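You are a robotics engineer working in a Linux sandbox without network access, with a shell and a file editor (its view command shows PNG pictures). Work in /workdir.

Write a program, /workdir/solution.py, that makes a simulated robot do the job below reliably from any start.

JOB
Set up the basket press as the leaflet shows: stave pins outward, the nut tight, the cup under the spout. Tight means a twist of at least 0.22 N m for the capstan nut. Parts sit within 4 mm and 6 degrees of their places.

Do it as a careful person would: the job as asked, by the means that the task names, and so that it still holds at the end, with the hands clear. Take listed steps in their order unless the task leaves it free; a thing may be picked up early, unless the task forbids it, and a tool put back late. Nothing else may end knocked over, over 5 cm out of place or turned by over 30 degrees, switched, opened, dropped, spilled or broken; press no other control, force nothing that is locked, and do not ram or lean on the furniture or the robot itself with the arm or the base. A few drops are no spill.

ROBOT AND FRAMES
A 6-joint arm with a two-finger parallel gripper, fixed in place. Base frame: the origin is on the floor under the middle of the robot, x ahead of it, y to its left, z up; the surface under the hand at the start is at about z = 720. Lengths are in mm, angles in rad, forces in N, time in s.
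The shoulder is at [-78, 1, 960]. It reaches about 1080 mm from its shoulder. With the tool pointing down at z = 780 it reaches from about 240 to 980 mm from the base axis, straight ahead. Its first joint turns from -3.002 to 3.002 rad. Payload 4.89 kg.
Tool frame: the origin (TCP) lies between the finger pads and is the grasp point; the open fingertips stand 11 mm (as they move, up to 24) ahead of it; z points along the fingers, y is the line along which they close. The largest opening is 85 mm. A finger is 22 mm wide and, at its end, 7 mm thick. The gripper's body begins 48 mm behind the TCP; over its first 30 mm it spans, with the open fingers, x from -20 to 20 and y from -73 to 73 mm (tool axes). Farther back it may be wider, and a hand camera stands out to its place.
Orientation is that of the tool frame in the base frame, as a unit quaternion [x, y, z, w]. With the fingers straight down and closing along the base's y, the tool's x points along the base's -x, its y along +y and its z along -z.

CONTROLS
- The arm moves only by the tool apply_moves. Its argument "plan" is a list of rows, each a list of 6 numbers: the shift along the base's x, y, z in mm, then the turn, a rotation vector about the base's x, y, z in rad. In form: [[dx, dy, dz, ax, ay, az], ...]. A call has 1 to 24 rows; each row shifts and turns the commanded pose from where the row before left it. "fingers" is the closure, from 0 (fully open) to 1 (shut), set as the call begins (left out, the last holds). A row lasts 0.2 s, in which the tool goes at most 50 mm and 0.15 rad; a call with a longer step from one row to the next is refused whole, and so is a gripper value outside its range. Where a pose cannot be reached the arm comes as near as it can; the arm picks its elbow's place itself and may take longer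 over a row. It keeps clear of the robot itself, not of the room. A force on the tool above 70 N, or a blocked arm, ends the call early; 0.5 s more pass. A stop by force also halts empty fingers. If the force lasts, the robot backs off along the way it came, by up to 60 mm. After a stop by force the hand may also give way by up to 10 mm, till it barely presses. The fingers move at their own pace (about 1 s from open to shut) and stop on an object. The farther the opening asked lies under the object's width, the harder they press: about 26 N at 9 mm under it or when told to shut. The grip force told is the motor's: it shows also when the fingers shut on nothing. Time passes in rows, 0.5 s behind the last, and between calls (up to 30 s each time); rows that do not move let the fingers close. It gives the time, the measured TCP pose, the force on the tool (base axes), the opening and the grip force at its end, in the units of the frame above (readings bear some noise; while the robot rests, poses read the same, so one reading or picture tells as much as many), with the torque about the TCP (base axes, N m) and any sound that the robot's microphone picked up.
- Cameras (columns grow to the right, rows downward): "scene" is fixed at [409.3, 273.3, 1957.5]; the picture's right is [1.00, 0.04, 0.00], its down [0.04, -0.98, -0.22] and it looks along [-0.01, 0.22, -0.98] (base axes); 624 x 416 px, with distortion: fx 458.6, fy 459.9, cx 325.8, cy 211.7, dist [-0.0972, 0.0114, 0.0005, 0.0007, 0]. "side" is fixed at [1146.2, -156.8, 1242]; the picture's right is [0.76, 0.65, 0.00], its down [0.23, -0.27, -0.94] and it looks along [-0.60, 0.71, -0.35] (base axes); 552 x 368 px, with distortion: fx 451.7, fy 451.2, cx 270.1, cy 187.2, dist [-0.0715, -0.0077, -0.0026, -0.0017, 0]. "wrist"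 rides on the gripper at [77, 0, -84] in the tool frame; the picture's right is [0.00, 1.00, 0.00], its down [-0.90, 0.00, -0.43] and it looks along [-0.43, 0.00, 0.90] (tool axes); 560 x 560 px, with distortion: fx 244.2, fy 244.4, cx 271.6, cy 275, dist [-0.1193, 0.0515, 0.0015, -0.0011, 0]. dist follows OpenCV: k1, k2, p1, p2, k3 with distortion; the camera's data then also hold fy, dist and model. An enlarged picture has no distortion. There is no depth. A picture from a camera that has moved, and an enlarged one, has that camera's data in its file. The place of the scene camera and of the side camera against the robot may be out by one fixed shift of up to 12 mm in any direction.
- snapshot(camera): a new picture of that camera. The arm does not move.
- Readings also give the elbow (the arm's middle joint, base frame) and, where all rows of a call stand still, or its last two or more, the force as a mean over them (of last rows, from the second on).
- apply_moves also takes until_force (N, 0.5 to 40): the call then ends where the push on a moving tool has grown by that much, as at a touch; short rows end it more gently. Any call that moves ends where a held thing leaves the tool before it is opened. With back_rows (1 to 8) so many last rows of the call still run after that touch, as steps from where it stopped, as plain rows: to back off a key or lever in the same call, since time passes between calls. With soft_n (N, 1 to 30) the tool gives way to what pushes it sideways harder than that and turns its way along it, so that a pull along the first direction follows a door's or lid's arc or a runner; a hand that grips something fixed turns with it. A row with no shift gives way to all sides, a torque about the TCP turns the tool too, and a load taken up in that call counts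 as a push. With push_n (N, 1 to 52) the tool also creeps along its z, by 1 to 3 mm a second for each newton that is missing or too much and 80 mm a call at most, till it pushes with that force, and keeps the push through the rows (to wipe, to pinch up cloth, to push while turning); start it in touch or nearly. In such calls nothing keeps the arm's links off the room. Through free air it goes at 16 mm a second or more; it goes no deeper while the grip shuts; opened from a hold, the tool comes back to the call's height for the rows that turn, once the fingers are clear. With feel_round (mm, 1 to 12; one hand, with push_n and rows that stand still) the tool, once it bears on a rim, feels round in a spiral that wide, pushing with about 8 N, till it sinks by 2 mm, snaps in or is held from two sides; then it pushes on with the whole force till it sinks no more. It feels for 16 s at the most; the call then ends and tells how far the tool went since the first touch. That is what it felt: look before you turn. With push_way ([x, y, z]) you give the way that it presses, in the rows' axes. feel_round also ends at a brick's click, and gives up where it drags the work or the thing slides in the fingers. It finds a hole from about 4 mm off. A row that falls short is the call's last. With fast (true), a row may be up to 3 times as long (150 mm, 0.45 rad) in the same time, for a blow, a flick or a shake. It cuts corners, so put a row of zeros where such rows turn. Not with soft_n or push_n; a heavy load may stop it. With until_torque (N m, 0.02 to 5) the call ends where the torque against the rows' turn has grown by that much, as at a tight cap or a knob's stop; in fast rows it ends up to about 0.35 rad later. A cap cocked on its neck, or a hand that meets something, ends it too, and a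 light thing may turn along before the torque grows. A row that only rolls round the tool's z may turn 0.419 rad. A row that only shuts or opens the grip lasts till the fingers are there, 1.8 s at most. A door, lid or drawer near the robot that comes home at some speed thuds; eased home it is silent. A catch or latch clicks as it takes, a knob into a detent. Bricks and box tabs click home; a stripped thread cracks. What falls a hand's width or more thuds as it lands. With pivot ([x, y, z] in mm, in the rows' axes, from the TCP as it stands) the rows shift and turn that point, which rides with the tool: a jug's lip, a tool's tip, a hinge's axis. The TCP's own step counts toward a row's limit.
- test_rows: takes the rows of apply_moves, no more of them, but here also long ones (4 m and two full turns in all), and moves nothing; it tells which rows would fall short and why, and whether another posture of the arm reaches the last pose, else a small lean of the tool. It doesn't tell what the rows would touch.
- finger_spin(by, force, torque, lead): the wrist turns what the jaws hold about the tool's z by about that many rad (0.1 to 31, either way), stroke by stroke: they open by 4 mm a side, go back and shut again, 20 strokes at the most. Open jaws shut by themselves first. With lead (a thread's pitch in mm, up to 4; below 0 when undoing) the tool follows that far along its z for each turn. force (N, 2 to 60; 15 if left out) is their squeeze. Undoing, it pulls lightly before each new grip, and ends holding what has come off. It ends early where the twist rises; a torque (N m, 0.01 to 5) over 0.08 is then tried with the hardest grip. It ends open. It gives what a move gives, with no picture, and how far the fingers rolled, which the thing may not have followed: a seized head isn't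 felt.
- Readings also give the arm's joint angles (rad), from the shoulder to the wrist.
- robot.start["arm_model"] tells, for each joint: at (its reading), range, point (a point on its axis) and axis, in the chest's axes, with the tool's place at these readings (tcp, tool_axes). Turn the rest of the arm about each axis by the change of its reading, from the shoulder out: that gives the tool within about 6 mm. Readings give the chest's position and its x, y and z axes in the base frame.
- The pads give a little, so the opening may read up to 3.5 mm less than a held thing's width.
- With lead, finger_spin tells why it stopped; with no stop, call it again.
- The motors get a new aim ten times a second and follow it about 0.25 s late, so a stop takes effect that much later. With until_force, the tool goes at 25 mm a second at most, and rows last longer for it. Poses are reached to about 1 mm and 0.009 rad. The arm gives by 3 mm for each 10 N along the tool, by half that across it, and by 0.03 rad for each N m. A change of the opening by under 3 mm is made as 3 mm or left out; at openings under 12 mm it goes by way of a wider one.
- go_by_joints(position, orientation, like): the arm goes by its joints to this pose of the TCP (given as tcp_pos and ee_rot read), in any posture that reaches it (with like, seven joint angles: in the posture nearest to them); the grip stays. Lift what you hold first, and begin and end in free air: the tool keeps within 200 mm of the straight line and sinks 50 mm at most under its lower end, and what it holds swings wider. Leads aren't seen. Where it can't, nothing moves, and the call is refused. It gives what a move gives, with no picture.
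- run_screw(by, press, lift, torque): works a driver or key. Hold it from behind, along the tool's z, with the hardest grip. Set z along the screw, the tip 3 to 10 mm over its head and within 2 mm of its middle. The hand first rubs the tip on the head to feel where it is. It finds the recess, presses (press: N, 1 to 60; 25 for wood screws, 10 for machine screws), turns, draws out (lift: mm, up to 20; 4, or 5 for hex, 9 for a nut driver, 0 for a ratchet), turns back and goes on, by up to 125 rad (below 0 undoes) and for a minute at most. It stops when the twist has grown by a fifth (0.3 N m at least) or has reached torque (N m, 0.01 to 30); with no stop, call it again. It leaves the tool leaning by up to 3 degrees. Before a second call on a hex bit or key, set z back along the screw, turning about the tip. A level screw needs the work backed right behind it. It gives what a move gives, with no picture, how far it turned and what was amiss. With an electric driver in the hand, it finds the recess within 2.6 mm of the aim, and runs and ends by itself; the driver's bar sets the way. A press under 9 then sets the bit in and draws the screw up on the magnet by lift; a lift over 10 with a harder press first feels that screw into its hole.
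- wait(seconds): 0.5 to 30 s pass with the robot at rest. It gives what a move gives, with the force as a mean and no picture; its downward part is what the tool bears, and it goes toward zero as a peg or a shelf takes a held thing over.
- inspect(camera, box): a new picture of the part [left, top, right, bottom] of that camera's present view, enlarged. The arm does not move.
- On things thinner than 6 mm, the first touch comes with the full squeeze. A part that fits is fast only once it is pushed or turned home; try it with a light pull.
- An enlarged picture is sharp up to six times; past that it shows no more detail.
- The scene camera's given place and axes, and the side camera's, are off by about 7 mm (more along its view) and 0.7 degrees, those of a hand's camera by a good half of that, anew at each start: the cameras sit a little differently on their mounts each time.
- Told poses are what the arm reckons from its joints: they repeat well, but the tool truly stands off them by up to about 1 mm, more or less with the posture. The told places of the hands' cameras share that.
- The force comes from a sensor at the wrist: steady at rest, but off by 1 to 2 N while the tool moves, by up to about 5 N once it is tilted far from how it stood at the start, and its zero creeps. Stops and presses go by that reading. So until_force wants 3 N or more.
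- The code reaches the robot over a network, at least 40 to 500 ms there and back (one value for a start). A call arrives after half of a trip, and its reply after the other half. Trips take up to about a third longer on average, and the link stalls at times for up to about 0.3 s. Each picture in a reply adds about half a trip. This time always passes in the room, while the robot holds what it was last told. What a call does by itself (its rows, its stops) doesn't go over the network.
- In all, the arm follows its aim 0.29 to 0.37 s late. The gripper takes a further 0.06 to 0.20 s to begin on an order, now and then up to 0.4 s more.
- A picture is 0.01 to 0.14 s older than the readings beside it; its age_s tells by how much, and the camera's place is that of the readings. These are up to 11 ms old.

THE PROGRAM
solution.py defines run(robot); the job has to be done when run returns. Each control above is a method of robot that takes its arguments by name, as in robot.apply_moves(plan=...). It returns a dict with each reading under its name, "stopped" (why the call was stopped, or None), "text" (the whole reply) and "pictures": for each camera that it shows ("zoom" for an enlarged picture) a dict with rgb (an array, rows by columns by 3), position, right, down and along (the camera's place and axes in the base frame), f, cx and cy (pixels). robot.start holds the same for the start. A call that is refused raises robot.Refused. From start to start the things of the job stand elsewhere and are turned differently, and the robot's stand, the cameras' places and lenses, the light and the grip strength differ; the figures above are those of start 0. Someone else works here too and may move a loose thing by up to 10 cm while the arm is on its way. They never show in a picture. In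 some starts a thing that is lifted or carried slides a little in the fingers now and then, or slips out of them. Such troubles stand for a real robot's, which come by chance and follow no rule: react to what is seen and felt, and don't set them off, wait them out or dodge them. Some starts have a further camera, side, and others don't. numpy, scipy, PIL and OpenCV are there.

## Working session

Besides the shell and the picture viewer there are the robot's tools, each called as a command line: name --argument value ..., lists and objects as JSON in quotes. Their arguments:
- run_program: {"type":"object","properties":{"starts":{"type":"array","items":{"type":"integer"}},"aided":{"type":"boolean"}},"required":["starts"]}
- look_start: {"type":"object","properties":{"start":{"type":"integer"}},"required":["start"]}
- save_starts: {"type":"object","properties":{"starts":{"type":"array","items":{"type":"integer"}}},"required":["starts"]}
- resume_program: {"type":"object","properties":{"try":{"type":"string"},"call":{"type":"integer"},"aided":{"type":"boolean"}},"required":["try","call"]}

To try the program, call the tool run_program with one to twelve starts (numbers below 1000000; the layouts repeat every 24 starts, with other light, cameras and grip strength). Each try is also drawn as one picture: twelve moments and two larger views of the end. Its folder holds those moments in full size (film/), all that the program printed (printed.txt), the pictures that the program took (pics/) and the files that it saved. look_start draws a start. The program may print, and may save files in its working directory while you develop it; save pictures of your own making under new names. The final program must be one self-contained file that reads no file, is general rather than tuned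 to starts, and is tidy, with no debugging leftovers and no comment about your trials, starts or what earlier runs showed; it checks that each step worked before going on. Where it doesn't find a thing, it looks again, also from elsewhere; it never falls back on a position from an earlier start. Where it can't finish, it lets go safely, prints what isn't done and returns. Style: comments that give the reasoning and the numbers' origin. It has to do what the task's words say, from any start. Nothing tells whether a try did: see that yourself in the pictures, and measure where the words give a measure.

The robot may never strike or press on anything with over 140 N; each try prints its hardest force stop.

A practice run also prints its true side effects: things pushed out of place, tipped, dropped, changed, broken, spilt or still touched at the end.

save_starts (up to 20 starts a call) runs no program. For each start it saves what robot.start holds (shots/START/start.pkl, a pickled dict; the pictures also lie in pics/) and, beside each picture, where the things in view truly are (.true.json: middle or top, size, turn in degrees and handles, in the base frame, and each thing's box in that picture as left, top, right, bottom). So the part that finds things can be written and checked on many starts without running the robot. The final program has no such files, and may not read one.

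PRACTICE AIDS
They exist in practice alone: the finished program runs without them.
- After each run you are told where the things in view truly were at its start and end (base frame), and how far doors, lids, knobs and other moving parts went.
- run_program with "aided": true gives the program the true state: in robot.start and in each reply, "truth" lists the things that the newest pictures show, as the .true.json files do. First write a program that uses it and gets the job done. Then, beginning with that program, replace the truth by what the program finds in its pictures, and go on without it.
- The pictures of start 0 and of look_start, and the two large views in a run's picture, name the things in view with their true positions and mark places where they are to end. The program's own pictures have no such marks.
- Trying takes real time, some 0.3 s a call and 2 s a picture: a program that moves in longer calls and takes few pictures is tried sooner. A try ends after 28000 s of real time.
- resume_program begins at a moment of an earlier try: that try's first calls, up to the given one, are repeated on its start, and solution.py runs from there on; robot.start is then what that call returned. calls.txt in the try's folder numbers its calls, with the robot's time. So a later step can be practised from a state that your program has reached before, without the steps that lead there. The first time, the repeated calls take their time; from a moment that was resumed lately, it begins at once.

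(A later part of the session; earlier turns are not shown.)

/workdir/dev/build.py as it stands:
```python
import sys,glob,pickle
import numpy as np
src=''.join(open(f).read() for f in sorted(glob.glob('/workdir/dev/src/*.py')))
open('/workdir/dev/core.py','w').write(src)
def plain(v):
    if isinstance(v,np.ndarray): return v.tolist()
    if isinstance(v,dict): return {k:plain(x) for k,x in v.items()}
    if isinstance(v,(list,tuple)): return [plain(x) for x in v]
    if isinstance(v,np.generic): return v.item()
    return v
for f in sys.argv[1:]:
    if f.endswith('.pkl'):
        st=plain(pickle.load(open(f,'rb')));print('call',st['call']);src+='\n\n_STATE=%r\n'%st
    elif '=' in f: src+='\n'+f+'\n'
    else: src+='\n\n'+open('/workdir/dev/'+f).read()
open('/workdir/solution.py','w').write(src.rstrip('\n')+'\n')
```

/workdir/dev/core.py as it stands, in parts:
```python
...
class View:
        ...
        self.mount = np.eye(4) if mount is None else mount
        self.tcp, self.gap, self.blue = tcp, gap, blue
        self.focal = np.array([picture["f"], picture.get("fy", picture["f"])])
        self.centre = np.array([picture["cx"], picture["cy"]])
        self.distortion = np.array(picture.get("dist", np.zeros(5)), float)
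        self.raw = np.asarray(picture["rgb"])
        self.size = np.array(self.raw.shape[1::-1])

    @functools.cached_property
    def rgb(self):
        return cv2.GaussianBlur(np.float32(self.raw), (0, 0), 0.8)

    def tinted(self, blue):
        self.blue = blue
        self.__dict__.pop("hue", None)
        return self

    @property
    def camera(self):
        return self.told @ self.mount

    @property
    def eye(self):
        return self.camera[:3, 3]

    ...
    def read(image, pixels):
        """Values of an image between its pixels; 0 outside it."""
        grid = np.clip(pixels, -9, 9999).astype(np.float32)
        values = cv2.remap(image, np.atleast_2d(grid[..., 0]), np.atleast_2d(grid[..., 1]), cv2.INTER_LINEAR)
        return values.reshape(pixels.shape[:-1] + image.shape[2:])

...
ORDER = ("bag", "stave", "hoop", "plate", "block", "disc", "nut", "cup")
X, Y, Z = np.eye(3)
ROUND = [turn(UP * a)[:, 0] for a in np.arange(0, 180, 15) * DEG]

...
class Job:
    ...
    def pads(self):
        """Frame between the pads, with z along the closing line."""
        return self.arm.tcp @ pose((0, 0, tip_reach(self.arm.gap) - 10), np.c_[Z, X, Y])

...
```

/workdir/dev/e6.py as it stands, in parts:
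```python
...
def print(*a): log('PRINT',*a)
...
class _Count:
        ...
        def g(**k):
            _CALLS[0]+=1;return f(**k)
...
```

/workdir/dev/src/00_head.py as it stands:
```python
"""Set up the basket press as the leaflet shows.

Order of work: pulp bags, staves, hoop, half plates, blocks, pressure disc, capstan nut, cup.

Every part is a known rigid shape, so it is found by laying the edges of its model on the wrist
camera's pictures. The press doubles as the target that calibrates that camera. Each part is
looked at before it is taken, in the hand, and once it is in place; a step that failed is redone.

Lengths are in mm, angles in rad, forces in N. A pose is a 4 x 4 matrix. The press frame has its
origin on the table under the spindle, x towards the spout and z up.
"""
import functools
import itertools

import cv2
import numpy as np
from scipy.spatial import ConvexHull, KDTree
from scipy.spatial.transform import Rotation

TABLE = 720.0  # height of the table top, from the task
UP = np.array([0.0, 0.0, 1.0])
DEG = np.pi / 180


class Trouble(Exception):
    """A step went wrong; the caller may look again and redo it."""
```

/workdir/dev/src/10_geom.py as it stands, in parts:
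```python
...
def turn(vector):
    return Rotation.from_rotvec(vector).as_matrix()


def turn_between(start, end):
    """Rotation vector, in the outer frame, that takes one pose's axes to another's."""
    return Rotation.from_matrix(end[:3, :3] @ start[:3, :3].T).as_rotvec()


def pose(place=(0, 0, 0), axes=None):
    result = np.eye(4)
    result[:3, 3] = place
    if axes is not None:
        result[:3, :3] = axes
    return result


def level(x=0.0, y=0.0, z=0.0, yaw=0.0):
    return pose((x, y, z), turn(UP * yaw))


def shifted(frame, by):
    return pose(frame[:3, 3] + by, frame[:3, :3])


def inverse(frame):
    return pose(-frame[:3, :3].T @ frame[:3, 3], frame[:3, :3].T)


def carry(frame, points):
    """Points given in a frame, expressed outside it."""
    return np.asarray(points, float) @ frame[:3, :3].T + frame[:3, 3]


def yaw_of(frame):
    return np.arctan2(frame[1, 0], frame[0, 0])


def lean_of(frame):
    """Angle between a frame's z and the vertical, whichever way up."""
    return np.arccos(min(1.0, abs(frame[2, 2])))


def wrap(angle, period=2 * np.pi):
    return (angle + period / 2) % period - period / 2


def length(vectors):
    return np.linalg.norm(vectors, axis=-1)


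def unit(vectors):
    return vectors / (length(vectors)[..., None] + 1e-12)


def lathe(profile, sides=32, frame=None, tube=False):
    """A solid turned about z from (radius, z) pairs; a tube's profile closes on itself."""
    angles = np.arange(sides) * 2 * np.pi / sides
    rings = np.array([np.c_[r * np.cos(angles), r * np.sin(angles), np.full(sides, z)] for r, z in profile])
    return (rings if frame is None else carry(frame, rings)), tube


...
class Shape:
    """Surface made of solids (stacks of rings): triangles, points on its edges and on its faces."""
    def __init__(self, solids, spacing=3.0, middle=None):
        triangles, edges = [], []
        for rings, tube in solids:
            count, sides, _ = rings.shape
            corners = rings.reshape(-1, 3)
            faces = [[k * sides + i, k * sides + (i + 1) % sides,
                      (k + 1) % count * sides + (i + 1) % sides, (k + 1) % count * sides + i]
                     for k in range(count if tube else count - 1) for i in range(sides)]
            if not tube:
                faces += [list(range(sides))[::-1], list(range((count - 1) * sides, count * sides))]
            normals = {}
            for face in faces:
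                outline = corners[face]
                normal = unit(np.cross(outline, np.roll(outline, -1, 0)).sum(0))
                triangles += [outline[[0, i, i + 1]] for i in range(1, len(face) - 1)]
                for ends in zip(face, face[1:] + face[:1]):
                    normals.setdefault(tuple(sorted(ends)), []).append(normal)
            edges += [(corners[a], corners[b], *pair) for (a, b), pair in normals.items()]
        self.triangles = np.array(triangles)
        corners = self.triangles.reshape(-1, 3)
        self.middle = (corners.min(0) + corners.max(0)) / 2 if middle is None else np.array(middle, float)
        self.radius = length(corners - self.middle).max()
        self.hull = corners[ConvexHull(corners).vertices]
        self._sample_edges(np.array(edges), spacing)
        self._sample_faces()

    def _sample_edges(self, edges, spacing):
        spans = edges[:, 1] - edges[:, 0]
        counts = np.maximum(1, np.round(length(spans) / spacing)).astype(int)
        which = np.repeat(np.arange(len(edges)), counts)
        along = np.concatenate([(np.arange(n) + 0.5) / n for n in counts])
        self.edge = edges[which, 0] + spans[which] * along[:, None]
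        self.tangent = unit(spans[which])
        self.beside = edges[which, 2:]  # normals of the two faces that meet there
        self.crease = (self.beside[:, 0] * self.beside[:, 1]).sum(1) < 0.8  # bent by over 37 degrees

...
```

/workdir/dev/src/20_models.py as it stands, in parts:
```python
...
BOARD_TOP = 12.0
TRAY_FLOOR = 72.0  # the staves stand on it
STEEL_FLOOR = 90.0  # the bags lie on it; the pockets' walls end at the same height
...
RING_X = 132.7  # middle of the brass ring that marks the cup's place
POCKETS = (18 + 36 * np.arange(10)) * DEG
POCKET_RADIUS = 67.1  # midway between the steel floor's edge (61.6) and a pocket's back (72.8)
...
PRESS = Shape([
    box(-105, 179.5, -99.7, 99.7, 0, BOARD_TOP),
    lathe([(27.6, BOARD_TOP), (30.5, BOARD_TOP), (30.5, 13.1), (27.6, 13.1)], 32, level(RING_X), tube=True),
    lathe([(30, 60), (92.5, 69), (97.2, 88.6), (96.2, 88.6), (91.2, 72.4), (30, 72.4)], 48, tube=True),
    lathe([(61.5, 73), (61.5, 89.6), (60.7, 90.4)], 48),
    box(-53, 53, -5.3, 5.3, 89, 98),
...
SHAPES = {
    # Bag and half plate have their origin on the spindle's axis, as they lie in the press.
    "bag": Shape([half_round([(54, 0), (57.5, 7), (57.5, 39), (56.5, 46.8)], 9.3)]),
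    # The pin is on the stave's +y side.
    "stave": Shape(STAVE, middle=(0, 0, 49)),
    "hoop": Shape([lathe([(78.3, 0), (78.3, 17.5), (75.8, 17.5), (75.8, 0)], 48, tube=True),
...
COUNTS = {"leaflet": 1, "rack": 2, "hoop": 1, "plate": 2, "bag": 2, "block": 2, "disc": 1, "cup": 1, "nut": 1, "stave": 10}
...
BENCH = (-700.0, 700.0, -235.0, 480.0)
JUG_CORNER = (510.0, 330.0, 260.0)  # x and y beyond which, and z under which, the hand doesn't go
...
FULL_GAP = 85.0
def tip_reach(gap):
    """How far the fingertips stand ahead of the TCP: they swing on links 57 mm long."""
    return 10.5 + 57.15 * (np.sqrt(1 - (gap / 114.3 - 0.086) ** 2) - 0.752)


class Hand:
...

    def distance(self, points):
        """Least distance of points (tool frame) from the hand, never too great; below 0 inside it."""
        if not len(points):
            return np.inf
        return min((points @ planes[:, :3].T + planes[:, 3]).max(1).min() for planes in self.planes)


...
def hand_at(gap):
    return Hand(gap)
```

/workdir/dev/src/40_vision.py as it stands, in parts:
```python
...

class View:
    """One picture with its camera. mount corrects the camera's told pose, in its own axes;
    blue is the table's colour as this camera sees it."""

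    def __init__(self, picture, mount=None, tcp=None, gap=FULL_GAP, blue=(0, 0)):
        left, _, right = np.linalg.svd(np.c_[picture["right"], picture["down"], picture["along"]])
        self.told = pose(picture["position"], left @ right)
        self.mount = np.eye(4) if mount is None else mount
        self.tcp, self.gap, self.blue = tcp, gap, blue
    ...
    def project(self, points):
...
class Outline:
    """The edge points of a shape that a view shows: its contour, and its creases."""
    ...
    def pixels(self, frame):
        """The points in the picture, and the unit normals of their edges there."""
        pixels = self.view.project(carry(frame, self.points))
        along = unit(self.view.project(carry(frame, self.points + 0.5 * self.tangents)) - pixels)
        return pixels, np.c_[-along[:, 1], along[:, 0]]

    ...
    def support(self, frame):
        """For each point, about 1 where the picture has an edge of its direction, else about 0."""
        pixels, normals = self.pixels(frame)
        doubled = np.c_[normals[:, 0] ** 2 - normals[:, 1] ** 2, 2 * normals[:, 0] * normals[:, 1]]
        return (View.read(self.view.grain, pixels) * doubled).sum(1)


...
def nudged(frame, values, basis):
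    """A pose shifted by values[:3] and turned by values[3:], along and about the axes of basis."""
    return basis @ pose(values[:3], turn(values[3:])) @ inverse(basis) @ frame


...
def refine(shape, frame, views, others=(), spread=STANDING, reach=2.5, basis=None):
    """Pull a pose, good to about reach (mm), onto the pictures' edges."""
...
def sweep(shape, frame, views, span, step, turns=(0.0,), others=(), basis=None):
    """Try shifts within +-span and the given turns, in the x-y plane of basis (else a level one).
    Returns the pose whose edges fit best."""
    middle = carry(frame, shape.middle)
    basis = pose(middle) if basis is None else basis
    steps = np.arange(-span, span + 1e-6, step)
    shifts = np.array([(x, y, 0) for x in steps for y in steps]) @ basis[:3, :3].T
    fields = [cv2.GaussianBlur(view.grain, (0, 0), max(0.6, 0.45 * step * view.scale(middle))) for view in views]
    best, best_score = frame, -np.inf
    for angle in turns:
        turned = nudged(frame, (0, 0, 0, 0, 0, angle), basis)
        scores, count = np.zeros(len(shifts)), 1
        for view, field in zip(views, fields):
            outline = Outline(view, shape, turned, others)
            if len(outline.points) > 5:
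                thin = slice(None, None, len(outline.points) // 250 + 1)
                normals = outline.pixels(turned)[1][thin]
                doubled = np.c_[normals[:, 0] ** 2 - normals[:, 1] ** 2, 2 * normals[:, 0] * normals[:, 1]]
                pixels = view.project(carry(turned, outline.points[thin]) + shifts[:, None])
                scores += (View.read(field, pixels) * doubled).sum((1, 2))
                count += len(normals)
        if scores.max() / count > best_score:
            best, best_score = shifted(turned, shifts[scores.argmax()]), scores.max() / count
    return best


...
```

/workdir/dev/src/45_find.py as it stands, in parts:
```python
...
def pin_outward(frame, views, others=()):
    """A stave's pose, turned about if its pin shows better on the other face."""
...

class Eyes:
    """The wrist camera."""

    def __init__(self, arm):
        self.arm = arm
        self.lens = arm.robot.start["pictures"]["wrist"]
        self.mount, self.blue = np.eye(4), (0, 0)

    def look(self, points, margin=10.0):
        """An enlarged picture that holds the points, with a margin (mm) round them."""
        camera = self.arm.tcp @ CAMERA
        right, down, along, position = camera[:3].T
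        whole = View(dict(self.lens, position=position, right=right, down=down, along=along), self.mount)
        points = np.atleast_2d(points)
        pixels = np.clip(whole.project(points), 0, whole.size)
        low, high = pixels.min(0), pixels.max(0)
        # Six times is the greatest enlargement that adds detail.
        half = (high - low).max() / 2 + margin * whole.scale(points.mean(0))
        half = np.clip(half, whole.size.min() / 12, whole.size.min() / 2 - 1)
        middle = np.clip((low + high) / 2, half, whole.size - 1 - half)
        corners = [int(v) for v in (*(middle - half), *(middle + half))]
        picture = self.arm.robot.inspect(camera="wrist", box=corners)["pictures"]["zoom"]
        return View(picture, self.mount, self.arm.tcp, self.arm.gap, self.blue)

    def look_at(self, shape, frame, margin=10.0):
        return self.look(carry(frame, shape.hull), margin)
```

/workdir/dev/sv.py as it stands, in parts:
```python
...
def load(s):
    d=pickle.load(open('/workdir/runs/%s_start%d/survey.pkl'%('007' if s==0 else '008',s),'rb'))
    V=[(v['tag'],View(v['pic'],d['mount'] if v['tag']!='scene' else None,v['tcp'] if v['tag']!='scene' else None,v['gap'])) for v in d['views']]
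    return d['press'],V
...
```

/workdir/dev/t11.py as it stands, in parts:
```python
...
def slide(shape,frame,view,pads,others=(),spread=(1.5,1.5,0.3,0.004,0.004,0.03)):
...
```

```bash
cd /workdir
cd dev; cp -r src src_011; python3 - <<'EOF'
import re
s=open('src/10_geom.py').read()
s=s.replace('''def pose(place=(0, 0, 0), axes=None):
    result = np.eye(4)
    result[:3, 3] = place
    if axes is not None:
        result[:3, :3] = axes
    return result
''','''def pose(place=(0, 0, 0), axes=np.eye(3)):
    result = np.zeros(np.broadcast_shapes(np.shape(place)[:-1], np.shape(axes)[:-2]) + (4, 4))
    result[..., :3, :3], result[..., :3, 3], result[..., 3, 3] = axes, place, 1
    return result
''')
s=s.replace("return pose(frame[:3, 3] + by, frame[:3, :3])","return pose(frame[..., :3, 3] + by, frame[..., :3, :3])")
s=s.replace('''    """Points given in a frame, expressed outside it."""
    return np.asarray(points, float) @ frame[:3, :3].T + frame[:3, 3]
''','''    """Points given in a frame, or in each of a list of frames, expressed outside it."""
    place = frame[:3, 3] if frame.ndim == 2 else frame[:, None, :3, 3]
    return np.asarray(points, float) @ frame[..., :3, :3].swapaxes(-1, -2) + place
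''')
s=s.replace('''def lean_of(frame):
    """Angle between a frame's z and the vertical, whichever way up."""
    return np.arccos(min(1.0, abs(frame[2, 2])))
''','''def tilt_of(frame):
    """Angle between a part's z and straight up."""
    return np.arccos(np.clip(frame[..., 2, 2], -1, 1))


def lean_of(tcp):
    """Angle between the fingers and straight down."""
    return np.pi - tilt_of(tcp)
''')
s=s.replace('''def lathe(''','''def thinned(points, spacing):
    """One of the points for each cube of that size."""
    return points[np.unique(np.floor(points / spacing), axis=0, return_index=True)[1]]


def lathe(''',1)
s=s.replace('''        triangles, edges = [], []
        for rings, tube in solids:''','''        self.solids, triangles, edges = solids, [], []
        for rings, tube in solids:''')
s=s.replace('''    def _sample_edges(''','''    @functools.cached_property
    def fine(self):
        """The same shape with its edge points closer together, for close-ups."""
        return Shape(self.solids, 1.0, self.middle)

    def _sample_edges(''',1)
open('src/10_geom.py','w').write(s)

s=open('src/00_head.py').read()
s=s.replace("from scipy.spatial import ConvexHull","from scipy import ndimage, sparse\nfrom scipy.spatial import ConvexHull")
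s=s.replace("UP = np.array([0.0, 0.0, 1.0])","X, Y, Z = np.eye(3)\nUP = Z")
open('src/00_head.py','w').write(s)

s=open('src/20_models.py').read()
s=s.replace('''    def distance(self, points):''','''    @functools.cached_property
    def skin(self):
        """Points about 10 mm apart on the hand's surface."""
        mix = np.array([(a, b, 12 - a - b) for a in range(13) for b in range(13 - a)]) / 12
        return np.r_[self.corners, thinned((mix @ self.triangles).reshape(-1, 3), 12.0)]

    def distance(self, points):''')
open('src/20_models.py','w').write(s)
EOF
cat > src/30_arm.py <<'EOF'
# --------------------------------------------------------------------------------------- arm
# Link lengths and joint ranges are those of robot.start["arm_model"], less a margin.
# The functions of a pose also take a list of poses.

SHOULDER = np.array([60.0, 0.0, 960.0])  # where the first axis meets the second
UPPER_ARM, FOREARM, SIDE_OFFSET, WRIST_LINK, TOOL_LENGTH = 425.0, 392.0, 134.0, 100.0, 242.0
LINK_RADIUS = 46.0  # of the forearm's end and of the wrist's housings, from the scene picture
ROLL_LIMIT = 2.97
DOWN = np.diag([-1.0, 1.0, -1.0])  # tool axes with the fingers straight down
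STILL = [0.0] * 6


def tool_axes(yaw, tilt=0.0):
    """Fingers down, the camera looking towards yaw; tilt swings the fingertips that way too."""
    return turn(np.multiply.outer(yaw, UP)) @ turn([0, -tilt, 0]) @ DOWN


def wrist_of(tcp):
    """The wrist's middle, from the shoulder; the elbow's axis; the way of the wrist's middle link."""
    wrist = tcp[..., :3, 3] - TOOL_LENGTH * tcp[..., :3, 2] - SHOULDER
    base = np.arctan2(wrist[..., 1], wrist[..., 0]) - np.arcsin(np.minimum(1, SIDE_OFFSET / length(wrist[..., :2])))
    side = np.stack([-np.sin(base), np.cos(base), 0 * base], -1)
    return wrist, side, unit(np.cross(tcp[..., :3, 2], side))


def joints(tcp):
    """First joint, elbow bend and tool roll at a pose. The bend is 0 beyond reach."""
    wrist, side, link = wrist_of(tcp)
    span = length(wrist - SIDE_OFFSET * side - WRIST_LINK * link)
    bend = np.arccos(np.clip((span ** 2 - UPPER_ARM ** 2 - FOREARM ** 2) / (2 * UPPER_ARM * FOREARM), -1, 1))
    # A nearly straight elbow moves badly, and so does a wrist close to the first axis.
    sound = (bend > 0.22) & (bend < 2.80) & (length(wrist[..., :2]) > SIDE_OFFSET + 90)
    roll = np.arctan2((link * tcp[..., :3, 1]).sum(-1), -(link * tcp[..., :3, 0]).sum(-1))
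    return np.arctan2(-side[..., 0], side[..., 1]), bend * sound, roll


def links(tcp):
    """Points along the middles of the wrist's housings and of the forearm."""
    wrist, side, link = wrist_of(tcp)
    knee = wrist - WRIST_LINK * link
    end = knee - SIDE_OFFSET * side
    span = length(end)[..., None]
    cosine = np.clip((UPPER_ARM ** 2 + span ** 2 - FOREARM ** 2) / (2 * UPPER_ARM * span), -1, 1)
    elbow = UPPER_ARM / span * (cosine * end + np.sqrt(1 - cosine ** 2) * np.cross(end, side))
    return SHOULDER + np.stack([*(knee + along * link for along in (-25, 10, 50)),
                                *(end + along * side for along in (-25, 5, 35, 65, 100)),
                                *(end + share * (elbow - end) for share in np.arange(0.1, 0.75, 0.1))], -2)


def reachable(tcp):
    base, bend, roll = joints(tcp)
    return (bend > 0) & (np.abs(roll) < ROLL_LIMIT) & (np.abs(base) < 2.8)


def bearing(point):
    return np.arctan2(point[..., 1] - SHOULDER[1], point[..., 0] - SHOULDER[0])


def within_reach(tcp):
    """The pose itself, or the nearest one in or out along its bearing that the arm reaches."""
    outward = turn(UP * bearing(tcp[:3, 3]))[:, 0]
    sign = -1 if length(tcp[:2, 3] - SHOULDER[:2]) > 550 else 1
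    candidates = shifted(tcp, np.outer(sign * np.arange(0, 500, 5), outward))
    return candidates[np.argmax(joints(candidates)[1] > 0)]


def attitude(tcp, place):
    """The tool's lean (a rotation vector) and spin, both taken against the bearing of a place near
    it. Blending these four numbers swings the tool round the base without winding up the wrist."""
    axes = turn(-UP * bearing(place)) @ tcp[:3, :3]
    lean = unit(np.cross(-UP, axes[:, 2])) * lean_of(tcp)
    base, _, roll = joints(tcp)
    near = wrap(base - bearing(place)) - roll
    return np.r_[lean, near + wrap(yaw_of(turn(-lean) @ axes @ DOWN) - near)]


def axes_at(places, attitudes):
    return turn(np.outer(bearing(places), UP)) @ turn(attitudes[:, :3]) @ tool_axes(attitudes[:, 3])


def line(start, end, step=45.0, swing=0.14):
    """Poses along the straight way, each within a row's limits (50 mm, 0.15 rad) of the last."""
    shift, rotation = end[:3, 3] - start[:3, 3], turn_between(start, end)
    count = max(1, int(np.ceil(max(length(shift) / step, length(rotation) / swing))))
    shares = np.arange(1, count + 1)[:, None] / count
    return list(pose(start[:3, 3] + shift * shares, turn(rotation * shares) @ start[:3, :3]))


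def paced(poses, step=45.0, swing=0.135):
    """Of poses that lie close together, as few as keep each row within a step and a swing."""
    kept = [poses[0]]
    for now, following in zip(poses[1:], poses[2:]):
        if length(following[:3, 3] - kept[-1][:3, 3]) > step or length(turn_between(kept[-1], following)) > swing:
            kept += line(kept[-1], now, step, swing)
    return kept[1:] + line(kept[-1], poses[-1], step, swing)


def arc(start, end, height):
    """Poses up to a height, round the base, and down to the end."""
    first, last = (np.r_[bearing(p[:3, 3]), length(p[:2, 3] - SHOULDER[:2]), max(p[2, 3], height), attitude(p, p[:3, 3])]
                   for p in (start, end))
    way = np.linspace(first, last, 120)
    places = np.c_[SHOULDER[:2] + way[:, 1:2] * np.c_[np.cos(way[:, 0]), np.sin(way[:, 0])], way[:, 2]]
    way = [within_reach(p) for p in pose(places, axes_at(places, way[:, 3:]))]
    return line(start, way[0]) + paced(way) + line(way[-1], end)


class Arm:
    """Sends paths to the robot and keeps its latest readings."""

    def __init__(self, robot):
        self.robot = robot
        self.note(robot.start)

    def note(self, reply):
        self.reply = reply
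        self.tcp = pose(reply["tcp_pos"], Rotation.from_quat(reply["ee_rot"]).as_matrix())
        self.gap = reply["finger_gap"]
        self.force = np.array(reply.get("mean force", reply["force"]), float)
        self.torque = np.array(reply["torque"], float)
        return reply

    def rows(self, plan, gap=None, **options):
        """One call of apply_moves; returns why the arm stopped early, or None."""
        if gap is not None:
            options["fingers"] = float(np.clip(1 - gap / FULL_GAP, 0, 1))
        return self.note(self.robot.apply_moves(plan=np.asarray(plan, float).tolist(), **options))["stopped"]

    def grasp(self, gap):
        self.rows([STILL] * 3, gap)

    def follow(self, poses, gap=None, **options):
        """Go through the poses; returns why the arm stopped early, or None."""
        poses = list(poses)
        while poses:
            poses = line(self.tcp, poses[0], 49.5, 0.149) + poses[1:]
            batch, poses = poses[:24], poses[24:]
            plan = [np.r_[b[:3, 3] - a[:3, 3], turn_between(a, b)] for a, b in zip([self.tcp] + batch, batch)]
            stopped, gap = self.rows(plan, gap, **options), None
            if stopped:
                return stopped
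        return None

    def move(self, goal, step=45.0, gap=None, **options):
        return self.follow(line(self.tcp, goal, step), gap, **options)


EOF
cat > src/50_plan.py <<'EOF'
# ---------------------------------------------------------------------------------- planning

class Thing:
    def __init__(self, kind, frame):
        self.kind, self.shape, self.frame = kind, SHAPES[kind], frame
        self.slot = None  # its place in the press, once it is there

    @property
    def middle(self):
        return carry(self.frame, self.shape.middle)

    @property
    def standing(self):
        """Whether it stands on the table the right way up."""
        return tilt_of(self.frame) < 3 * DEG and abs(self.frame[2, 3] - TABLE) < 2


class Bench:
    """What is known of the press and of the things round it."""

    def __init__(self, press):
        self.press, self.things = press, []

    def solids(self, *left_out):
        return [(PRESS, self.press)] + [(t.shape, t.frame) for t in self.things if t not in left_out]

    def loose(self, kind=None):
        return [t for t in self.things if t.slot is None and t.kind in ([kind] if kind else ORDER)]

    def missing(self, kind):
        return COUNTS[kind] - sum(t.kind == kind for t in self.things)

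    def room(self, tcp, gap, solids):
        """Clearance of hand and arm from the table, the walls and the solids; 12 mm counts as plenty."""
        hand, arm = hand_at(round(gap)), links(tcp)
        x, y, z = carry(inverse(self.press) @ tcp, hand.corners).T
        jug = np.max([JUG_CORNER[0] - x, JUG_CORNER[1] - y, z - JUG_CORNER[2]], 0).min()
        # The table's height is sure, so the hand needs less there; the walls and the links are not.
        reach = LINK_RADIUS + 10
        least = min(12.0, 3 * z.min(), x.min() - BENCH[0] - 20, BENCH[3] - y.max() - 20, jug, arm[:, 2].min() - TABLE - reach)
        to_tool, near = inverse(tcp), [np.zeros((0, 3))]
        for shape, frame in solids:
            middle = carry(frame, shape.middle)
            if length(arm - middle).min() < shape.radius + reach + 12:
                least = min(least, length(carry(frame, shape.cloud[::7]) - arm[:, None]).min() - reach)
            if length(carry(to_tool, middle) - (0, 0, -60)) < shape.radius + 240:
                points = shape.cloud[shape.cloud @ frame[2, :3] + frame[2, 3] > TABLE + z.min() - 12]
                points = carry(to_tool @ frame, points)
                near.append(points[((points > hand.corners.min(0) - 12) & (points < hand.corners.max(0) + 12)).all(1)])
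        return min(least, hand.distance(np.concatenate(near)))


ORDER = ("bag", "stave", "hoop", "plate", "block", "disc", "nut", "cup")
ROUND = [turn(UP * a)[:, 0] for a in np.arange(0, 180, 15) * DEG]

# Where the pads may meet a part, 10 mm up from their ends: the point between them, the line they
# close along, the width there, a cost, and whether the part can go into the press held so.
HOLDS = {
    "bag": [*[((x, 9.3 + width / 2, 32), Y, width, abs(x) / 10, abs(x) < 25) for x, width in
              ((0, 48), (-16, 48), (16, 48), (-20, 47.6), (20, 47.6), (-30, 45), (30, 45), (-37, 42), (37, 42))],
            ((0, 33, 15), Y, 47.6, 1, False), ((0, 33, 23.4), Z, 46.8, 1, False)],
    "stave": [((0, 0, 85), Y, 10, 0, True), *[((0, 0, z), X, 34, abs(z - 60) / 20, False) for z in (82, 65, 49, 30, 14)],
              *[((0, 0, z), Y, 10, abs(z - 60) / 20, False) for z in (45, 28, 12)]],
    "hoop": [*[((x, 0, 12), Y, 12.4, 0, True) for x in (-91, 91)],
             *[(side * 77 * way + 12 * Z, way, 2.5, 2, False) for way in ROUND[2:-1] for side in (-1, 1)]],
    "plate": [*[((x, 28.15, 24), Y, 15.5, abs(x) / 10, True) for x in (0, -8, 8, -14, 14, -20, 20)],
              ((0, 33.3, 8), Y, 50, 2, False), *[((x, 28, 14), Z, 28, 2, False) for x in (0, -28, 28)]],
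    "block": [*[((x, 0, 18), Y, 25.8, abs(x) / 10, True) for x in (0, -10, 10, -16, 16, -22, 22, -28, 28)],
              *[((x, 0, 15), Z, 30.2, 1 + abs(x) / 20, False) for x in (0, -25, 25)]],
    "disc": [*[((0, 0, 20), way, 31, 0, True) for way in ROUND], *[((0, 0, 3.5), way, 60, 1, False) for way in ROUND]],
    "nut": [((0, 0, 21), Y, 32, 0, True), ((0, 0, 10), Y, 32, 1, False), ((0, 0, 13.5), Z, 27, 1, False)],
    "cup": [((0, 0, 30), way, 54.5, 0, True) for way in ROUND],
}


class Grip:
    """One way to hold a part: the TCP in the part's frame, with the pads closed on it."""

    def __init__(self, shape, local, width, cost, fits, margin):
        self.shape, self.local, self.width, self.cost, self.fits = shape, local, width, cost, fits
        self.wide = width + 2 * margin  # opening on the way to the part
        self.slack = width + 5  # opening that lets it go

    @functools.cached_property
    def sound(self):
        """Whether nothing of the hand but its pads meets the part."""
        return hand_at(round(self.slack)).distance(carry(inverse(self.local), self.shape.cloud)) > 0.9


@functools.lru_cache(maxsize=None)
def grips(kind):
    found = []
    for point, closing, width, cost, fits in HOLDS[kind]:
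        start = -Z if abs(closing[2]) < 0.5 else X
        for side, angle, shallow in itertools.product((-1, 1), np.arange(-180, 180, 7.5) * DEG, (0, 3, 6)):
            along = turn(closing * angle) @ start
            axes = np.c_[np.cross(side * closing, along), side * closing, along]
            local = pose(point - along * (tip_reach(width) - 10 + shallow), axes)
            found += [Grip(SHAPES[kind], local, width, cost + shallow / 3 + more, fits, margin) for margin, more in ((8, 0), (4, 1.5))]
    return found


def slots(kind):
    """The places of a kind in the press frame, as the leaflet shows them. Each is a list of the
    poses that look the same."""
    halves, any_way = (0, np.pi), np.arange(0, 360, 15) * DEG
    return {
        "bag": [[level(0, 0, STEEL_FLOOR, a)] for a in halves],
        "stave": [[level(yaw=a - np.pi / 2) @ level(0, POCKET_RADIUS, TRAY_FLOOR)] for a in POCKETS],
        "hoop": [[level(0, 0, 144.2, a) for a in halves]],  # on the pins
        "plate": [[level(0, 0, 140, a)] for a in halves],
        "block": [[level(x, 0, 168, a + np.pi / 2) for a in halves] for x in (-22, 22)],
        "disc": [[level(0, 0, 198, a) for a in any_way]],
        "nut": [[level(0, 0, 218, a) for a in any_way]],
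        "cup": [[level(RING_X, 0, BOARD_TOP, a) for a in any_way]],
    }[kind]


LIFT = 110.0  # the hand looks at a part from this far over its grip, which clears the standing staves


def strain(tcp):
    """How awkward a grip pose is for the arm and the camera; infinite if it is out of reach."""
    cost = (lean_of(tcp) / (25 * DEG)) ** 2 + 3 * np.maximum(0, tcp[..., 2, 0])  # from below, the camera sees little
    sound = (lean_of(tcp) < 68 * DEG) & (np.abs(tcp[..., 2, 1]) < 0.75)
    for rise in (0, LIFT):
        _, bend, roll = joints(shifted(tcp, rise * UP))
        sound &= (bend > 0) & (np.abs(roll) < ROLL_LIMIT - 0.12)
        cost += 5 * np.maximum(0, 0.5 - bend) + 5 * np.maximum(0, bend - 2.6)
    return np.where(sound, cost, np.inf)


def way_in(tcp):
    """The steepest way to a grip pose on which the open pads pass either side of the part."""
    return unit(UP - tcp[2, 1] * tcp[:3, 1])


def crowding(bench, tcp, gap, solids):
    """A cost for the want of room at a grip pose and on the way to it."""
    room = 12.0
    for back in (0, 20, 50):
        room = min(room, bench.room(shifted(tcp, back * way_in(tcp)), gap, solids))
        if room < 1.5:
            return np.inf
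    return (12 / room - 1) * 0.8


def cheapest(costs, extra):
    """The index with the least costs[index] + extra(*index), or None; extra is slow and never below 0."""
    best, least = None, np.inf
    for flat in np.argsort(costs, axis=None):
        if costs.flat[flat] >= least:
            break
        index = np.unravel_index(flat, costs.shape)
        cost = costs[index] + extra(*index)
        if cost < least:
            best, least = index, cost
    return best


def taking(bench, things, options):
    """A function that tells the crowding where things[i] is taken by options[j]."""
    @functools.lru_cache(maxsize=None)
    def at_pick(i, j):
        thing, grip = things[i], options[j]
        return crowding(bench, thing.frame @ grip.local, grip.wide, bench.solids(thing)) if grip.sound else np.inf
    return at_pick


def plan_transfer(bench, things, goals):
    """The best (thing, grip, goal) that takes one of the things to one of the goals, or None."""
    options = [grip for grip in grips(things[0].kind) if grip.fits]
    local = np.array([grip.local for grip in options])
    picks, places = (np.array([strain(frame @ local) for frame in frames]) for frames in ([t.frame for t in things], goals))
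    at_pick, known = taking(bench, things, options), {}

    def extra(i, k, j):
        if at_pick(i, j) == np.inf:
            return np.inf
        tcp = goals[k] @ options[j].local
        key = np.int32(np.round(tcp * 100)).tobytes()  # a round part gives the same pose in many ways
        if key not in known:
            known[key] = crowding(bench, tcp, options[j].slack, bench.solids(*things))
        return at_pick(i, j) + known[key]

    best = cheapest(picks[:, None] + places + [grip.cost for grip in options], extra)
    return best and (things[best[0]], options[best[2]], goals[best[1]])


def free_spots(bench, thing, count=8):
    """Places on the table, in easy reach and near the thing, that lie well away from everything else."""
    grid = np.array([(x, y, 0) for x in np.arange(BENCH[0] + 150, BENCH[1] - 200, 15.0)
                     for y in np.arange(BENCH[2] + 30, BENCH[3] - 150, 15.0)])
    free = grid[:, 1] - BENCH[2]
    points = carry(bench.press, grid)
    for shape, frame in bench.solids(thing):
        free = np.minimum(free, KDTree(carry(frame, shape.cloud[::3])[:, :2]).query(points[:, :2])[0])
    free -= length((thing.shape.hull - thing.shape.middle)[:, :2]).max()
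    distance = length(points[:, :2] - SHOULDER[:2])
    merit = np.minimum(free, 90) - 0.5 * np.maximum(np.abs(distance - 620) - 120, 0) - 0.1 * length(points - thing.middle)
    merit[free < 12] = -np.inf
    spots = []
    while len(spots) < count and merit.max() > -np.inf:
        spots.append(points[merit.argmax()])
        merit[length(points - spots[-1]) < 60] = -np.inf
    return spots


# How far from upright a part may be let go and still fall on its underside: the angle at which its
# middle of weight passes over its edge, less 10 degrees.
RIGHTING = {"bag": 30 * DEG, "stave": 0, "hoop": 70 * DEG, "plate": 54 * DEG, "block": 30 * DEG,
            "disc": 66 * DEG, "nut": 36 * DEG, "cup": 44 * DEG}


def settings(kind, local, spot):
    """Poses in which a part, held at a TCP pose in its own frame, can be set on a spot, and their
    costs. Where the hand can't lean far enough to stand it up, it is set on its edge."""
    shape, upright = SHAPES[kind], turn(np.outer(np.arange(0, 360, 20) * DEG, UP))
    tilts = np.maximum(0, lean_of(local) - np.array([40, 50, 58, 66]) * DEG)
    tilts = np.unique(np.r_[0, tilts])
    axes = (upright[:, None] @ turn(np.outer(tilts, unit(np.cross(local[:3, 2], -UP))))).reshape(-1, 3, 3)
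    frames = pose(spot - (axes @ shape.middle) * (1, 1, 0) - np.outer((shape.hull @ axes[:, 2].T).min(0), UP), axes)
    tilts = tilt_of(frames)
    return frames, strain(frames @ local) + 6 * tilts + 4 * (tilts > 0.01) + 40 * (tilts > RIGHTING[kind] + 0.01)


def plan_aside(bench, thing, goals=None, held=None):
    """A (grip, pose) that stands a thing on a free spot, if it can be so that it can go on to one of
    the goals. held is the grip by which it is in the hand already."""
    options, spots, start = [held] if held else grips(thing.kind), free_spots(bench, thing), thing.frame
    picks = np.zeros(1) if held else strain(start @ np.array([g.local for g in options])) + [g.cost for g in options]
    at_pick, others = taking(bench, [thing], options), bench.solids(thing)
    # The lean that standing it up asks of the hand ranks the grips; the best few that have room are kept.
    ranked = np.argsort(picks + (np.array([lean_of(g.local) for g in options]) / (25 * DEG)) ** 2)
    usable = list(itertools.islice((j for j in ranked if picks[j] < np.inf and (held or at_pick(0, j) < np.inf)), 40))
    choices = [(picks[j] + (0 if held else at_pick(0, j)) + rank / 2 + cost, options[j], frame)
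               for j in usable for rank, spot in enumerate(spots)
               for frame, cost in zip(*settings(thing.kind, options[j].local, spot)) if cost < np.inf]

    known = {}

    def extra(i):
        _, grip, frame = choices[i]
        cost = crowding(bench, frame @ grip.local, grip.slack, others)
        if goals is None or cost == np.inf or tilt_of(frame) > 0.01:
            return cost
        key = np.int32(np.round(frame * 20)).tobytes()
        if key not in known:
            thing.frame = frame
            known[key] = 0 if len(known) < 12 and plan_transfer(bench, [thing], goals) else 15
            thing.frame = start
        return cost + known[key]

    best = cheapest(np.array([choice[0] for choice in choices]), extra)
    return best and choices[best[0]][1:]


class Terrain:
    """The height of the bench and of what is on it, widened by margins, for planning how a part
    is carried. A part is carried low, over bare table where it can be, so that a fall does no harm."""

    CELL = 2.5
    CORNER = np.array([BENCH[0] - 50, BENCH[2] - 600])
    HEADROOM = 20.0  # twice the farthest that a part slides in the fingers

    def __init__(self, bench, load):
        self.press = bench.press
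        x, y = np.meshgrid(np.arange(self.CORNER[0], BENCH[1] + 100, self.CELL),
                           np.arange(self.CORNER[1], BENCH[3] + 50, self.CELL), indexing="ij")
        room = np.float32(np.where((x < BENCH[0] + 20) | (y > BENCH[3] - 20), 999, 0))
        room[(x > JUG_CORNER[0]) & (y > JUG_CORNER[1])] = JUG_CORNER[2]
        sure = self._heights(room, bench.solids(load, *bench.loose(), *[t for t in bench.things if t.kind not in ORDER]))
        loose = self._heights(room, [(t.shape, t.frame) for t in bench.things if t is not load and t.slot is None])
        self.near = np.maximum(self._widened(sure, 7), self._widened(loose, 16))
        self.far = self._widened(self.near, LINK_RADIUS)

    def _cells(self, points):
        cells = np.int32((carry(inverse(self.press), points)[..., :2] - self.CORNER) / self.CELL)
        return cells[..., 0], cells[..., 1]

    def _heights(self, room, solids):
        heights = room.copy()
        for shape, frame in solids:
            points = carry(frame, shape.cloud)
            i, j = self._cells(points)
            np.maximum.at(heights, (i.clip(0, len(room) - 1), j.clip(0, room.shape[1] - 1)), points[:, 2] - TABLE)
        return heights

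    def _widened(self, heights, by):
        return cv2.dilate(heights, cv2.getStructuringElement(cv2.MORPH_ELLIPSE, (2 * round(by / self.CELL) + 1,) * 2))

    def _under(self, heights, points):
        i, j = self._cells(points)
        return TABLE + heights[i.clip(0, len(heights) - 1), j.clip(0, heights.shape[1] - 1)]

    def lifted(self, tcps, part, hand):
        """The poses, each as low as the part's points, the hand's and the arm's links can go."""
        rises = []
        for chunk in np.array_split(tcps, len(tcps) // 200 + 1):
            needs = [self._under(heights, points) + margin - points[..., 2] for heights, points, margin in (
                (self.near, carry(chunk, part), self.HEADROOM), (self.near, carry(chunk, hand), 10),
                (self.far, links(chunk), LINK_RADIUS + 10))]
            rises.append(np.concatenate(needs, 1).max(1))
        return shifted(tcps, np.outer(np.concatenate(rises), UP))

    def route(self, start, end, part, hand):
        """Poses of the tool from over one pose to over another, or None if the arm reaches no way.
        part and hand are points in the tool frame."""
        middle = (part.min(0) + part.max(0)) / 2
        ends = carry(np.array([start, end]), [middle])[:, 0]
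        first, last = attitude(start, ends[0]), attitude(end, ends[1])

        def poses_at(places, shares):
            axes = axes_at(places, first + np.outer(shares, last - first))
            return self.lifted(pose(places - axes @ middle, axes), part, hand)

        def share_at(places):
            gone, left = (np.maximum(length((places - e)[:, :2]) - 15, 1e-6) for e in ends)
            return gone / (gone + left)

        step = 15.0
        grid = np.stack(np.meshgrid(np.arange(BENCH[0] + 40, BENCH[1] - 40, step),
                                    np.arange(BENCH[2] + 10, BENCH[3] - 40, step), [0.0], indexing="ij"), -1)[:, :, 0]
        places = carry(self.press, grid.reshape(-1, 3))
        tcps = poses_at(places, share_at(places))
        fall = carry(tcps, part[::8])[..., 2].min(1) - TABLE
        # The harm of a fall grows with its height, and near the table's edge or the press.
        harm = (1 + fall / 40 + 30 * np.maximum(0, 1 - (grid[..., 1].ravel() - BENCH[2]) / (110 + fall))
                + 2 * (length(grid.reshape(-1, 3)) < 150) + 1e3 * ~reachable(tcps))
        a, b = KDTree(places).query_pairs(2.3 * step, output_type="ndarray").T
        costs = length(np.c_[places[a] - places[b], fall[a] - fall[b]]) * (harm[a] + harm[b])
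        source, target = (length((places - e)[:, :2]).argmin() for e in ends)
        before = sparse.csgraph.dijkstra(sparse.csr_matrix((costs, (a, b)), (len(places),) * 2), False, target, True)[1]
        nodes = [source]
        while nodes[-1] != target:
            nodes.append(before[nodes[-1]])
        way = np.r_[ends[:1], places[nodes[1:-1]], ends[1:]]
        along = np.r_[0, np.cumsum(length(np.diff(way[:, :2], axis=0)) + 1e-6)]
        marks = np.linspace(0, 1, int(along[-1] / 3 + length(last - first) / 0.03) + 2)
        way = np.c_[np.interp(marks * along[-1], along, way[:, 0]), np.interp(marks * along[-1], along, way[:, 1]), 0 * marks + TABLE]
        tcps = poses_at(way, share_at(way) if length((ends[1] - ends[0])[:2]) > 60 else marks)
        # Hold each height for 12 mm either way, as the arm cuts corners, and climb no steeper than 2 in 1.
        heights = np.maximum(carry(tcps, [middle])[:, 0, 2], np.where(marks == 0, ends[0, 2], 0) + np.where(marks == 1, ends[1, 2], 0))
        apart = np.abs(marks - marks[:, None]) * along[-1]
        rises = (heights - 2 * np.maximum(apart - 12, 0)).max(1) - carry(tcps, [middle])[:, 0, 2]
        tcps = shifted(tcps, np.outer(rises, UP))
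        return list(tcps) if reachable(tcps).all() else None


EOF
```

```text
(no output)
```

```bash
cd /workdir/dev; python3 - <<'EOF'
s=open('src/45_find.py').read()
s=s.replace('''class Eyes:''','''# How far a part is likely to be off in the pads' frame, whose z is the closing line:
SIDEWAYS = (1e-4, 1e-4, 0.7, 0.004, 0.004, 1e-6)  # with the play of the fingers
IN_HAND = (1.0, 1.0, 0.3, 0.004, 0.004, 0.015)  # and along the pads too


def slid(shape, frame, view, pads, others):
    """A held part's pose after a slide along the pads, or None if the picture shows no slide."""
    shape = shape.fine
    frame = refine(shape, frame, [view], others, SIDEWAYS, 1.5, pads)
    basis = pads @ level(yaw=np.arctan2(-pads[2, 1], -pads[2, 0]))  # its x points down
    outline = Outline(view, shape, frame, others)
    if len(outline.points) < 30:
        return None
    # The camera lies in the plane of the pads, so only the edges across that plane tell a slide.
    points, (pixels, normals) = carry(frame, outline.points), outline.pixels(frame)
    telling = np.hypot(*(((view.project(points + way) - pixels) * normals).sum(1) for way in basis[:3, :2].T))
    keep = np.flatnonzero(telling > 0.25 * telling.max())
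    keep = keep[::len(keep) // 150 + 1]
    points, doubled = points[keep], doubled_angle(normals[keep])
    field = cv2.GaussianBlur(view.grain, (0, 0), 0.8)
    shifts = np.array([(x, y, 0) for x in np.arange(-4, 16, 0.5) for y in np.arange(-3, 3.1, 0.5)])
    # A part sinks, and swings as far as its weight hangs to one side; anything else needs more proof.
    lever = abs(carry(inverse(basis) @ frame, shape.middle)[1])
    swing = np.clip(4 + lever / 2, 4, 40) * DEG
    doubt = 0.04 * np.abs(shifts[:, 1]) + 0.002 * shifts[:, 0] + 0.04 * np.maximum(0, -shifts[:, 0])
    step = 0.7 / length(points - basis[:3, 3]).max()
    angles = step * np.arange(-round(swing / step), round(swing / step) + 1)
    scores = np.array([(View.read(field, view.project(
        carry(nudged(np.eye(4), (0, 0, 0, 0, 0, angle), basis), points) + (shifts @ basis[:3, :3].T)[:, None]))
        * doubled).sum(2).mean(1) - doubt - 0.15 * abs(angle) / swing for angle in angles])
    angle, shift = np.unravel_index(scores.argmax(), scores.shape)
    unmoved = scores[np.abs(angles) < 1.5 * step][:, length(shifts) < 0.8].max()
    if scores.max() < unmoved + 0.08:
        return None
    return refine(shape, nudged(frame, (*shifts[shift], 0, 0, angles[angle]), basis), [view], others, IN_HAND, 0.8, basis)


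class Eyes:''')
open('src/45_find.py','w').write(s)
s=open('src/40_vision.py').read()
s=s.replace('''class View:''','''def doubled_angle(normals):
    return np.c_[normals[:, 0] ** 2 - normals[:, 1] ** 2, 2 * normals[:, 0] * normals[:, 1]]


class View:''',1)
s=s.replace('''        doubled = np.c_[normals[:, 0] ** 2 - normals[:, 1] ** 2, 2 * normals[:, 0] * normals[:, 1]]
        return (View.read(self.view.grain, pixels) * doubled).sum(1)''','''        return (View.read(self.view.grain, pixels) * doubled_angle(normals)).sum(1)''')
s=s.replace('''                doubled = np.c_[normals[:, 0] ** 2 - normals[:, 1] ** 2, 2 * normals[:, 0] * normals[:, 1]]
''','').replace("scores += (View.read(field, pixels) * doubled).sum((1, 2))","scores += (View.read(field, pixels) * doubled_angle(normals)).sum((1, 2))")
open('src/40_vision.py','w').write(s)
EOF
python3 build.py; cat > t12.py <<'EOF'
from sv import *
import time
D=pickle.load(open('/tmp/held.pkl','rb'))
def d(A,B): return np.r_[(inverse(A)@B)[:3,3],Rotation.from_matrix((inverse(A)@B)[:3,:3]).as_rotvec()/DEG]
sh=SHAPES['stave']
for s in map(int,sys.argv[1:]):
    print('start',s)
    for h in D[s][1]:
        v=h[0]['view'];t=v.tcp;pads=t@pose((0,0,tip_reach(10)-10),np.c_[Z,X,Y])
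        if abs(pads[2,3]-805)>2: continue
        f=level(*pads[:2,3],TABLE,np.arctan2(t[1,1],t[0,1])-np.pi/2);f=pin_outward(f,[v]);held=inverse(t)@f
        seen=inverse(t)@refine(sh.fine,f,[v],(),IN_HAND,1.5,pads)
        txt='seen %s'%d(held,seen)[[0,1,2,4]]
        for it in h[1:5]:
            v=it['view'];t=v.tcp;pads=t@pose((0,0,tip_reach(10)-10),np.c_[Z,X,Y])
            g=slid(sh,t@seen,v,pads,())
            if g is None: txt+=' | %s -'%it['e'][0]
            else:
                e=d(t@seen,g);txt+=' | %s xb%5.1f z%5.1f a%5.1f'%(it['e'][0],e[0],e[2],e[4]);seen=inverse(t)@g
        print(txt)
EOF
time python3 t12.py 0 2 4 5
```

```text
start 0
seen [-1.57  0.26  0.51 -0.05] | l - | p -
seen [ 3.59 -0.23  0.21 -2.31] | l xb -3.6 z  0.9 a  2.4 | p - | l - | l -
seen [ 0.24 -0.14  0.87 -0.43] | l - | p -
seen [-1.43  0.15  0.79  0.26] | l - | p -
seen [-0.54 -0.26  0.95 -0.46] | l - | p -
seen [ 4.89  0.56  0.51 -3.73] | l xb -4.1 z  0.3 a  3.9 | p - | l - | l -
seen [ 0.32 -0.35  0.02  0.29] | l - | p -
seen [-0.99  0.37  0.87  0.11] | l - | p -
seen [ 0.56 -0.43  0.84 -0.68] | l - | p -
seen [-0.37  0.31  0.4   0.19] | l - | p -
seen [ 0.15 -0.28  0.94 -0.07] | l - | l - | l -
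seen [-0.83 -0.44  0.67 -0.17] | l - | p -
seen [ 0.75 -0.07  0.98 -0.05] | l - | p -
start 2
seen [-0.73 -0.65  0.86 -0.28] | l - | p - | l - | l -
seen [-0.6  -0.25  1.    0.21] | l - | p -
seen [-0.25  0.05  0.39  0.17] | l - | p -
seen [-0.64  0.27  1.08 -0.16] | l xb  1.5 z -8.8 a -1.4 | p -
seen [ 0.37  0.6   0.99 -0.43] | l xb  0.7 z -2.7 a -0.2 | p -
seen [ 0.21  0.34  0.67 -0.08] | l - | l - | l -
seen [-0.5   1.    0.87  0.12] | l - | l - | l -
seen [ 0.94  0.46  0.42 -0.07] | l - | p -
seen [-0.51 -0.63  0.79  0.2 ] | l xb -0.7 z -3.6 a  0.3 | p -
seen [ 0.36 -0.28  1.03 -0.5 ] | l - | p -
seen [ 0.1  -0.94  0.94  0.09] | l - | l -
start 4
seen [-0.45 -0.23  0.8   0.41] | l - | p -
seen [-0.38 -0.14 -0.27  0.54] | l - | p -
seen [ 0.59 -0.3  -1.45  1.25] | l - | p -
seen [ 0.96  0.17  0.1  -0.25] | l - | p -
seen [ 0.47 -0.02  0.71  0.22] | l xb -1.2 z -6.4 a  0.7 | p -
seen [ 0.54 -0.15  1.38  0.25] | l - | p -
seen [ 0.67 -0.38  1.04  0.51] | l - | p -
seen [ 0.42  0.13  0.25 -0.24] | l - | p -
start 5
seen [-0.48 -0.86  0.1   0.13] | l xb  0.1 z -3.4 a  0.1 | p - | l - | l -
seen [ 0.67 -0.44  0.59  0.08] | l xb  0.5 z -2.2 a -0.2 | p xb -2.5 z -4.2 a  1.0 | l xb  3.4 z -0.2 a -1.3 | l xb  3.8 z -2.0 a -1.4
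seen [ 0.69 -0.04  0.2   0.06] | l - | p -
seen [-0.07 -0.16  1.03  0.33] | l - | p - | l -
seen [ 1.08  0.73  0.62 -0.02] | l - | p -
seen [ 0.39 -0.55  0.28  0.05] | l xb  1.9 z -3.1 a -1.1 | p -
seen [0.98 0.42 0.47 0.24] | l - | p -
seen [ 0.5   0.43  0.01 -0.63] | l xb -0.8 z -3.3 a  0.0 | l - | l -
seen [ 0.16  0.17  0.58 -0.49] | l xb -2.2 z -2.7 a  0.9 | l - | l - | l -
seen [ 0.28 -1.11  0.48 -0.38] | l - | p -
seen [ 1.14  0.22  1.03 -0.13] | l - | p - | l - | l -
seen [-0.09 -0.56  0.57  0.12] | l - | p - | l - | l -
seen [ 1.34  0.68 -0.08  0.42] | l - | p - | l -
seen [-0.04  0.61  0.4  -0.37] | l - | p -
seen [-1.08 -0.76  0.33 -0.02] | l - | l - | l -
seen [ 0.81  0.75 -0.65  0.49] | l - | p -
real	0m11.706s
user	0m10.306s
sys	0m1.419s
```

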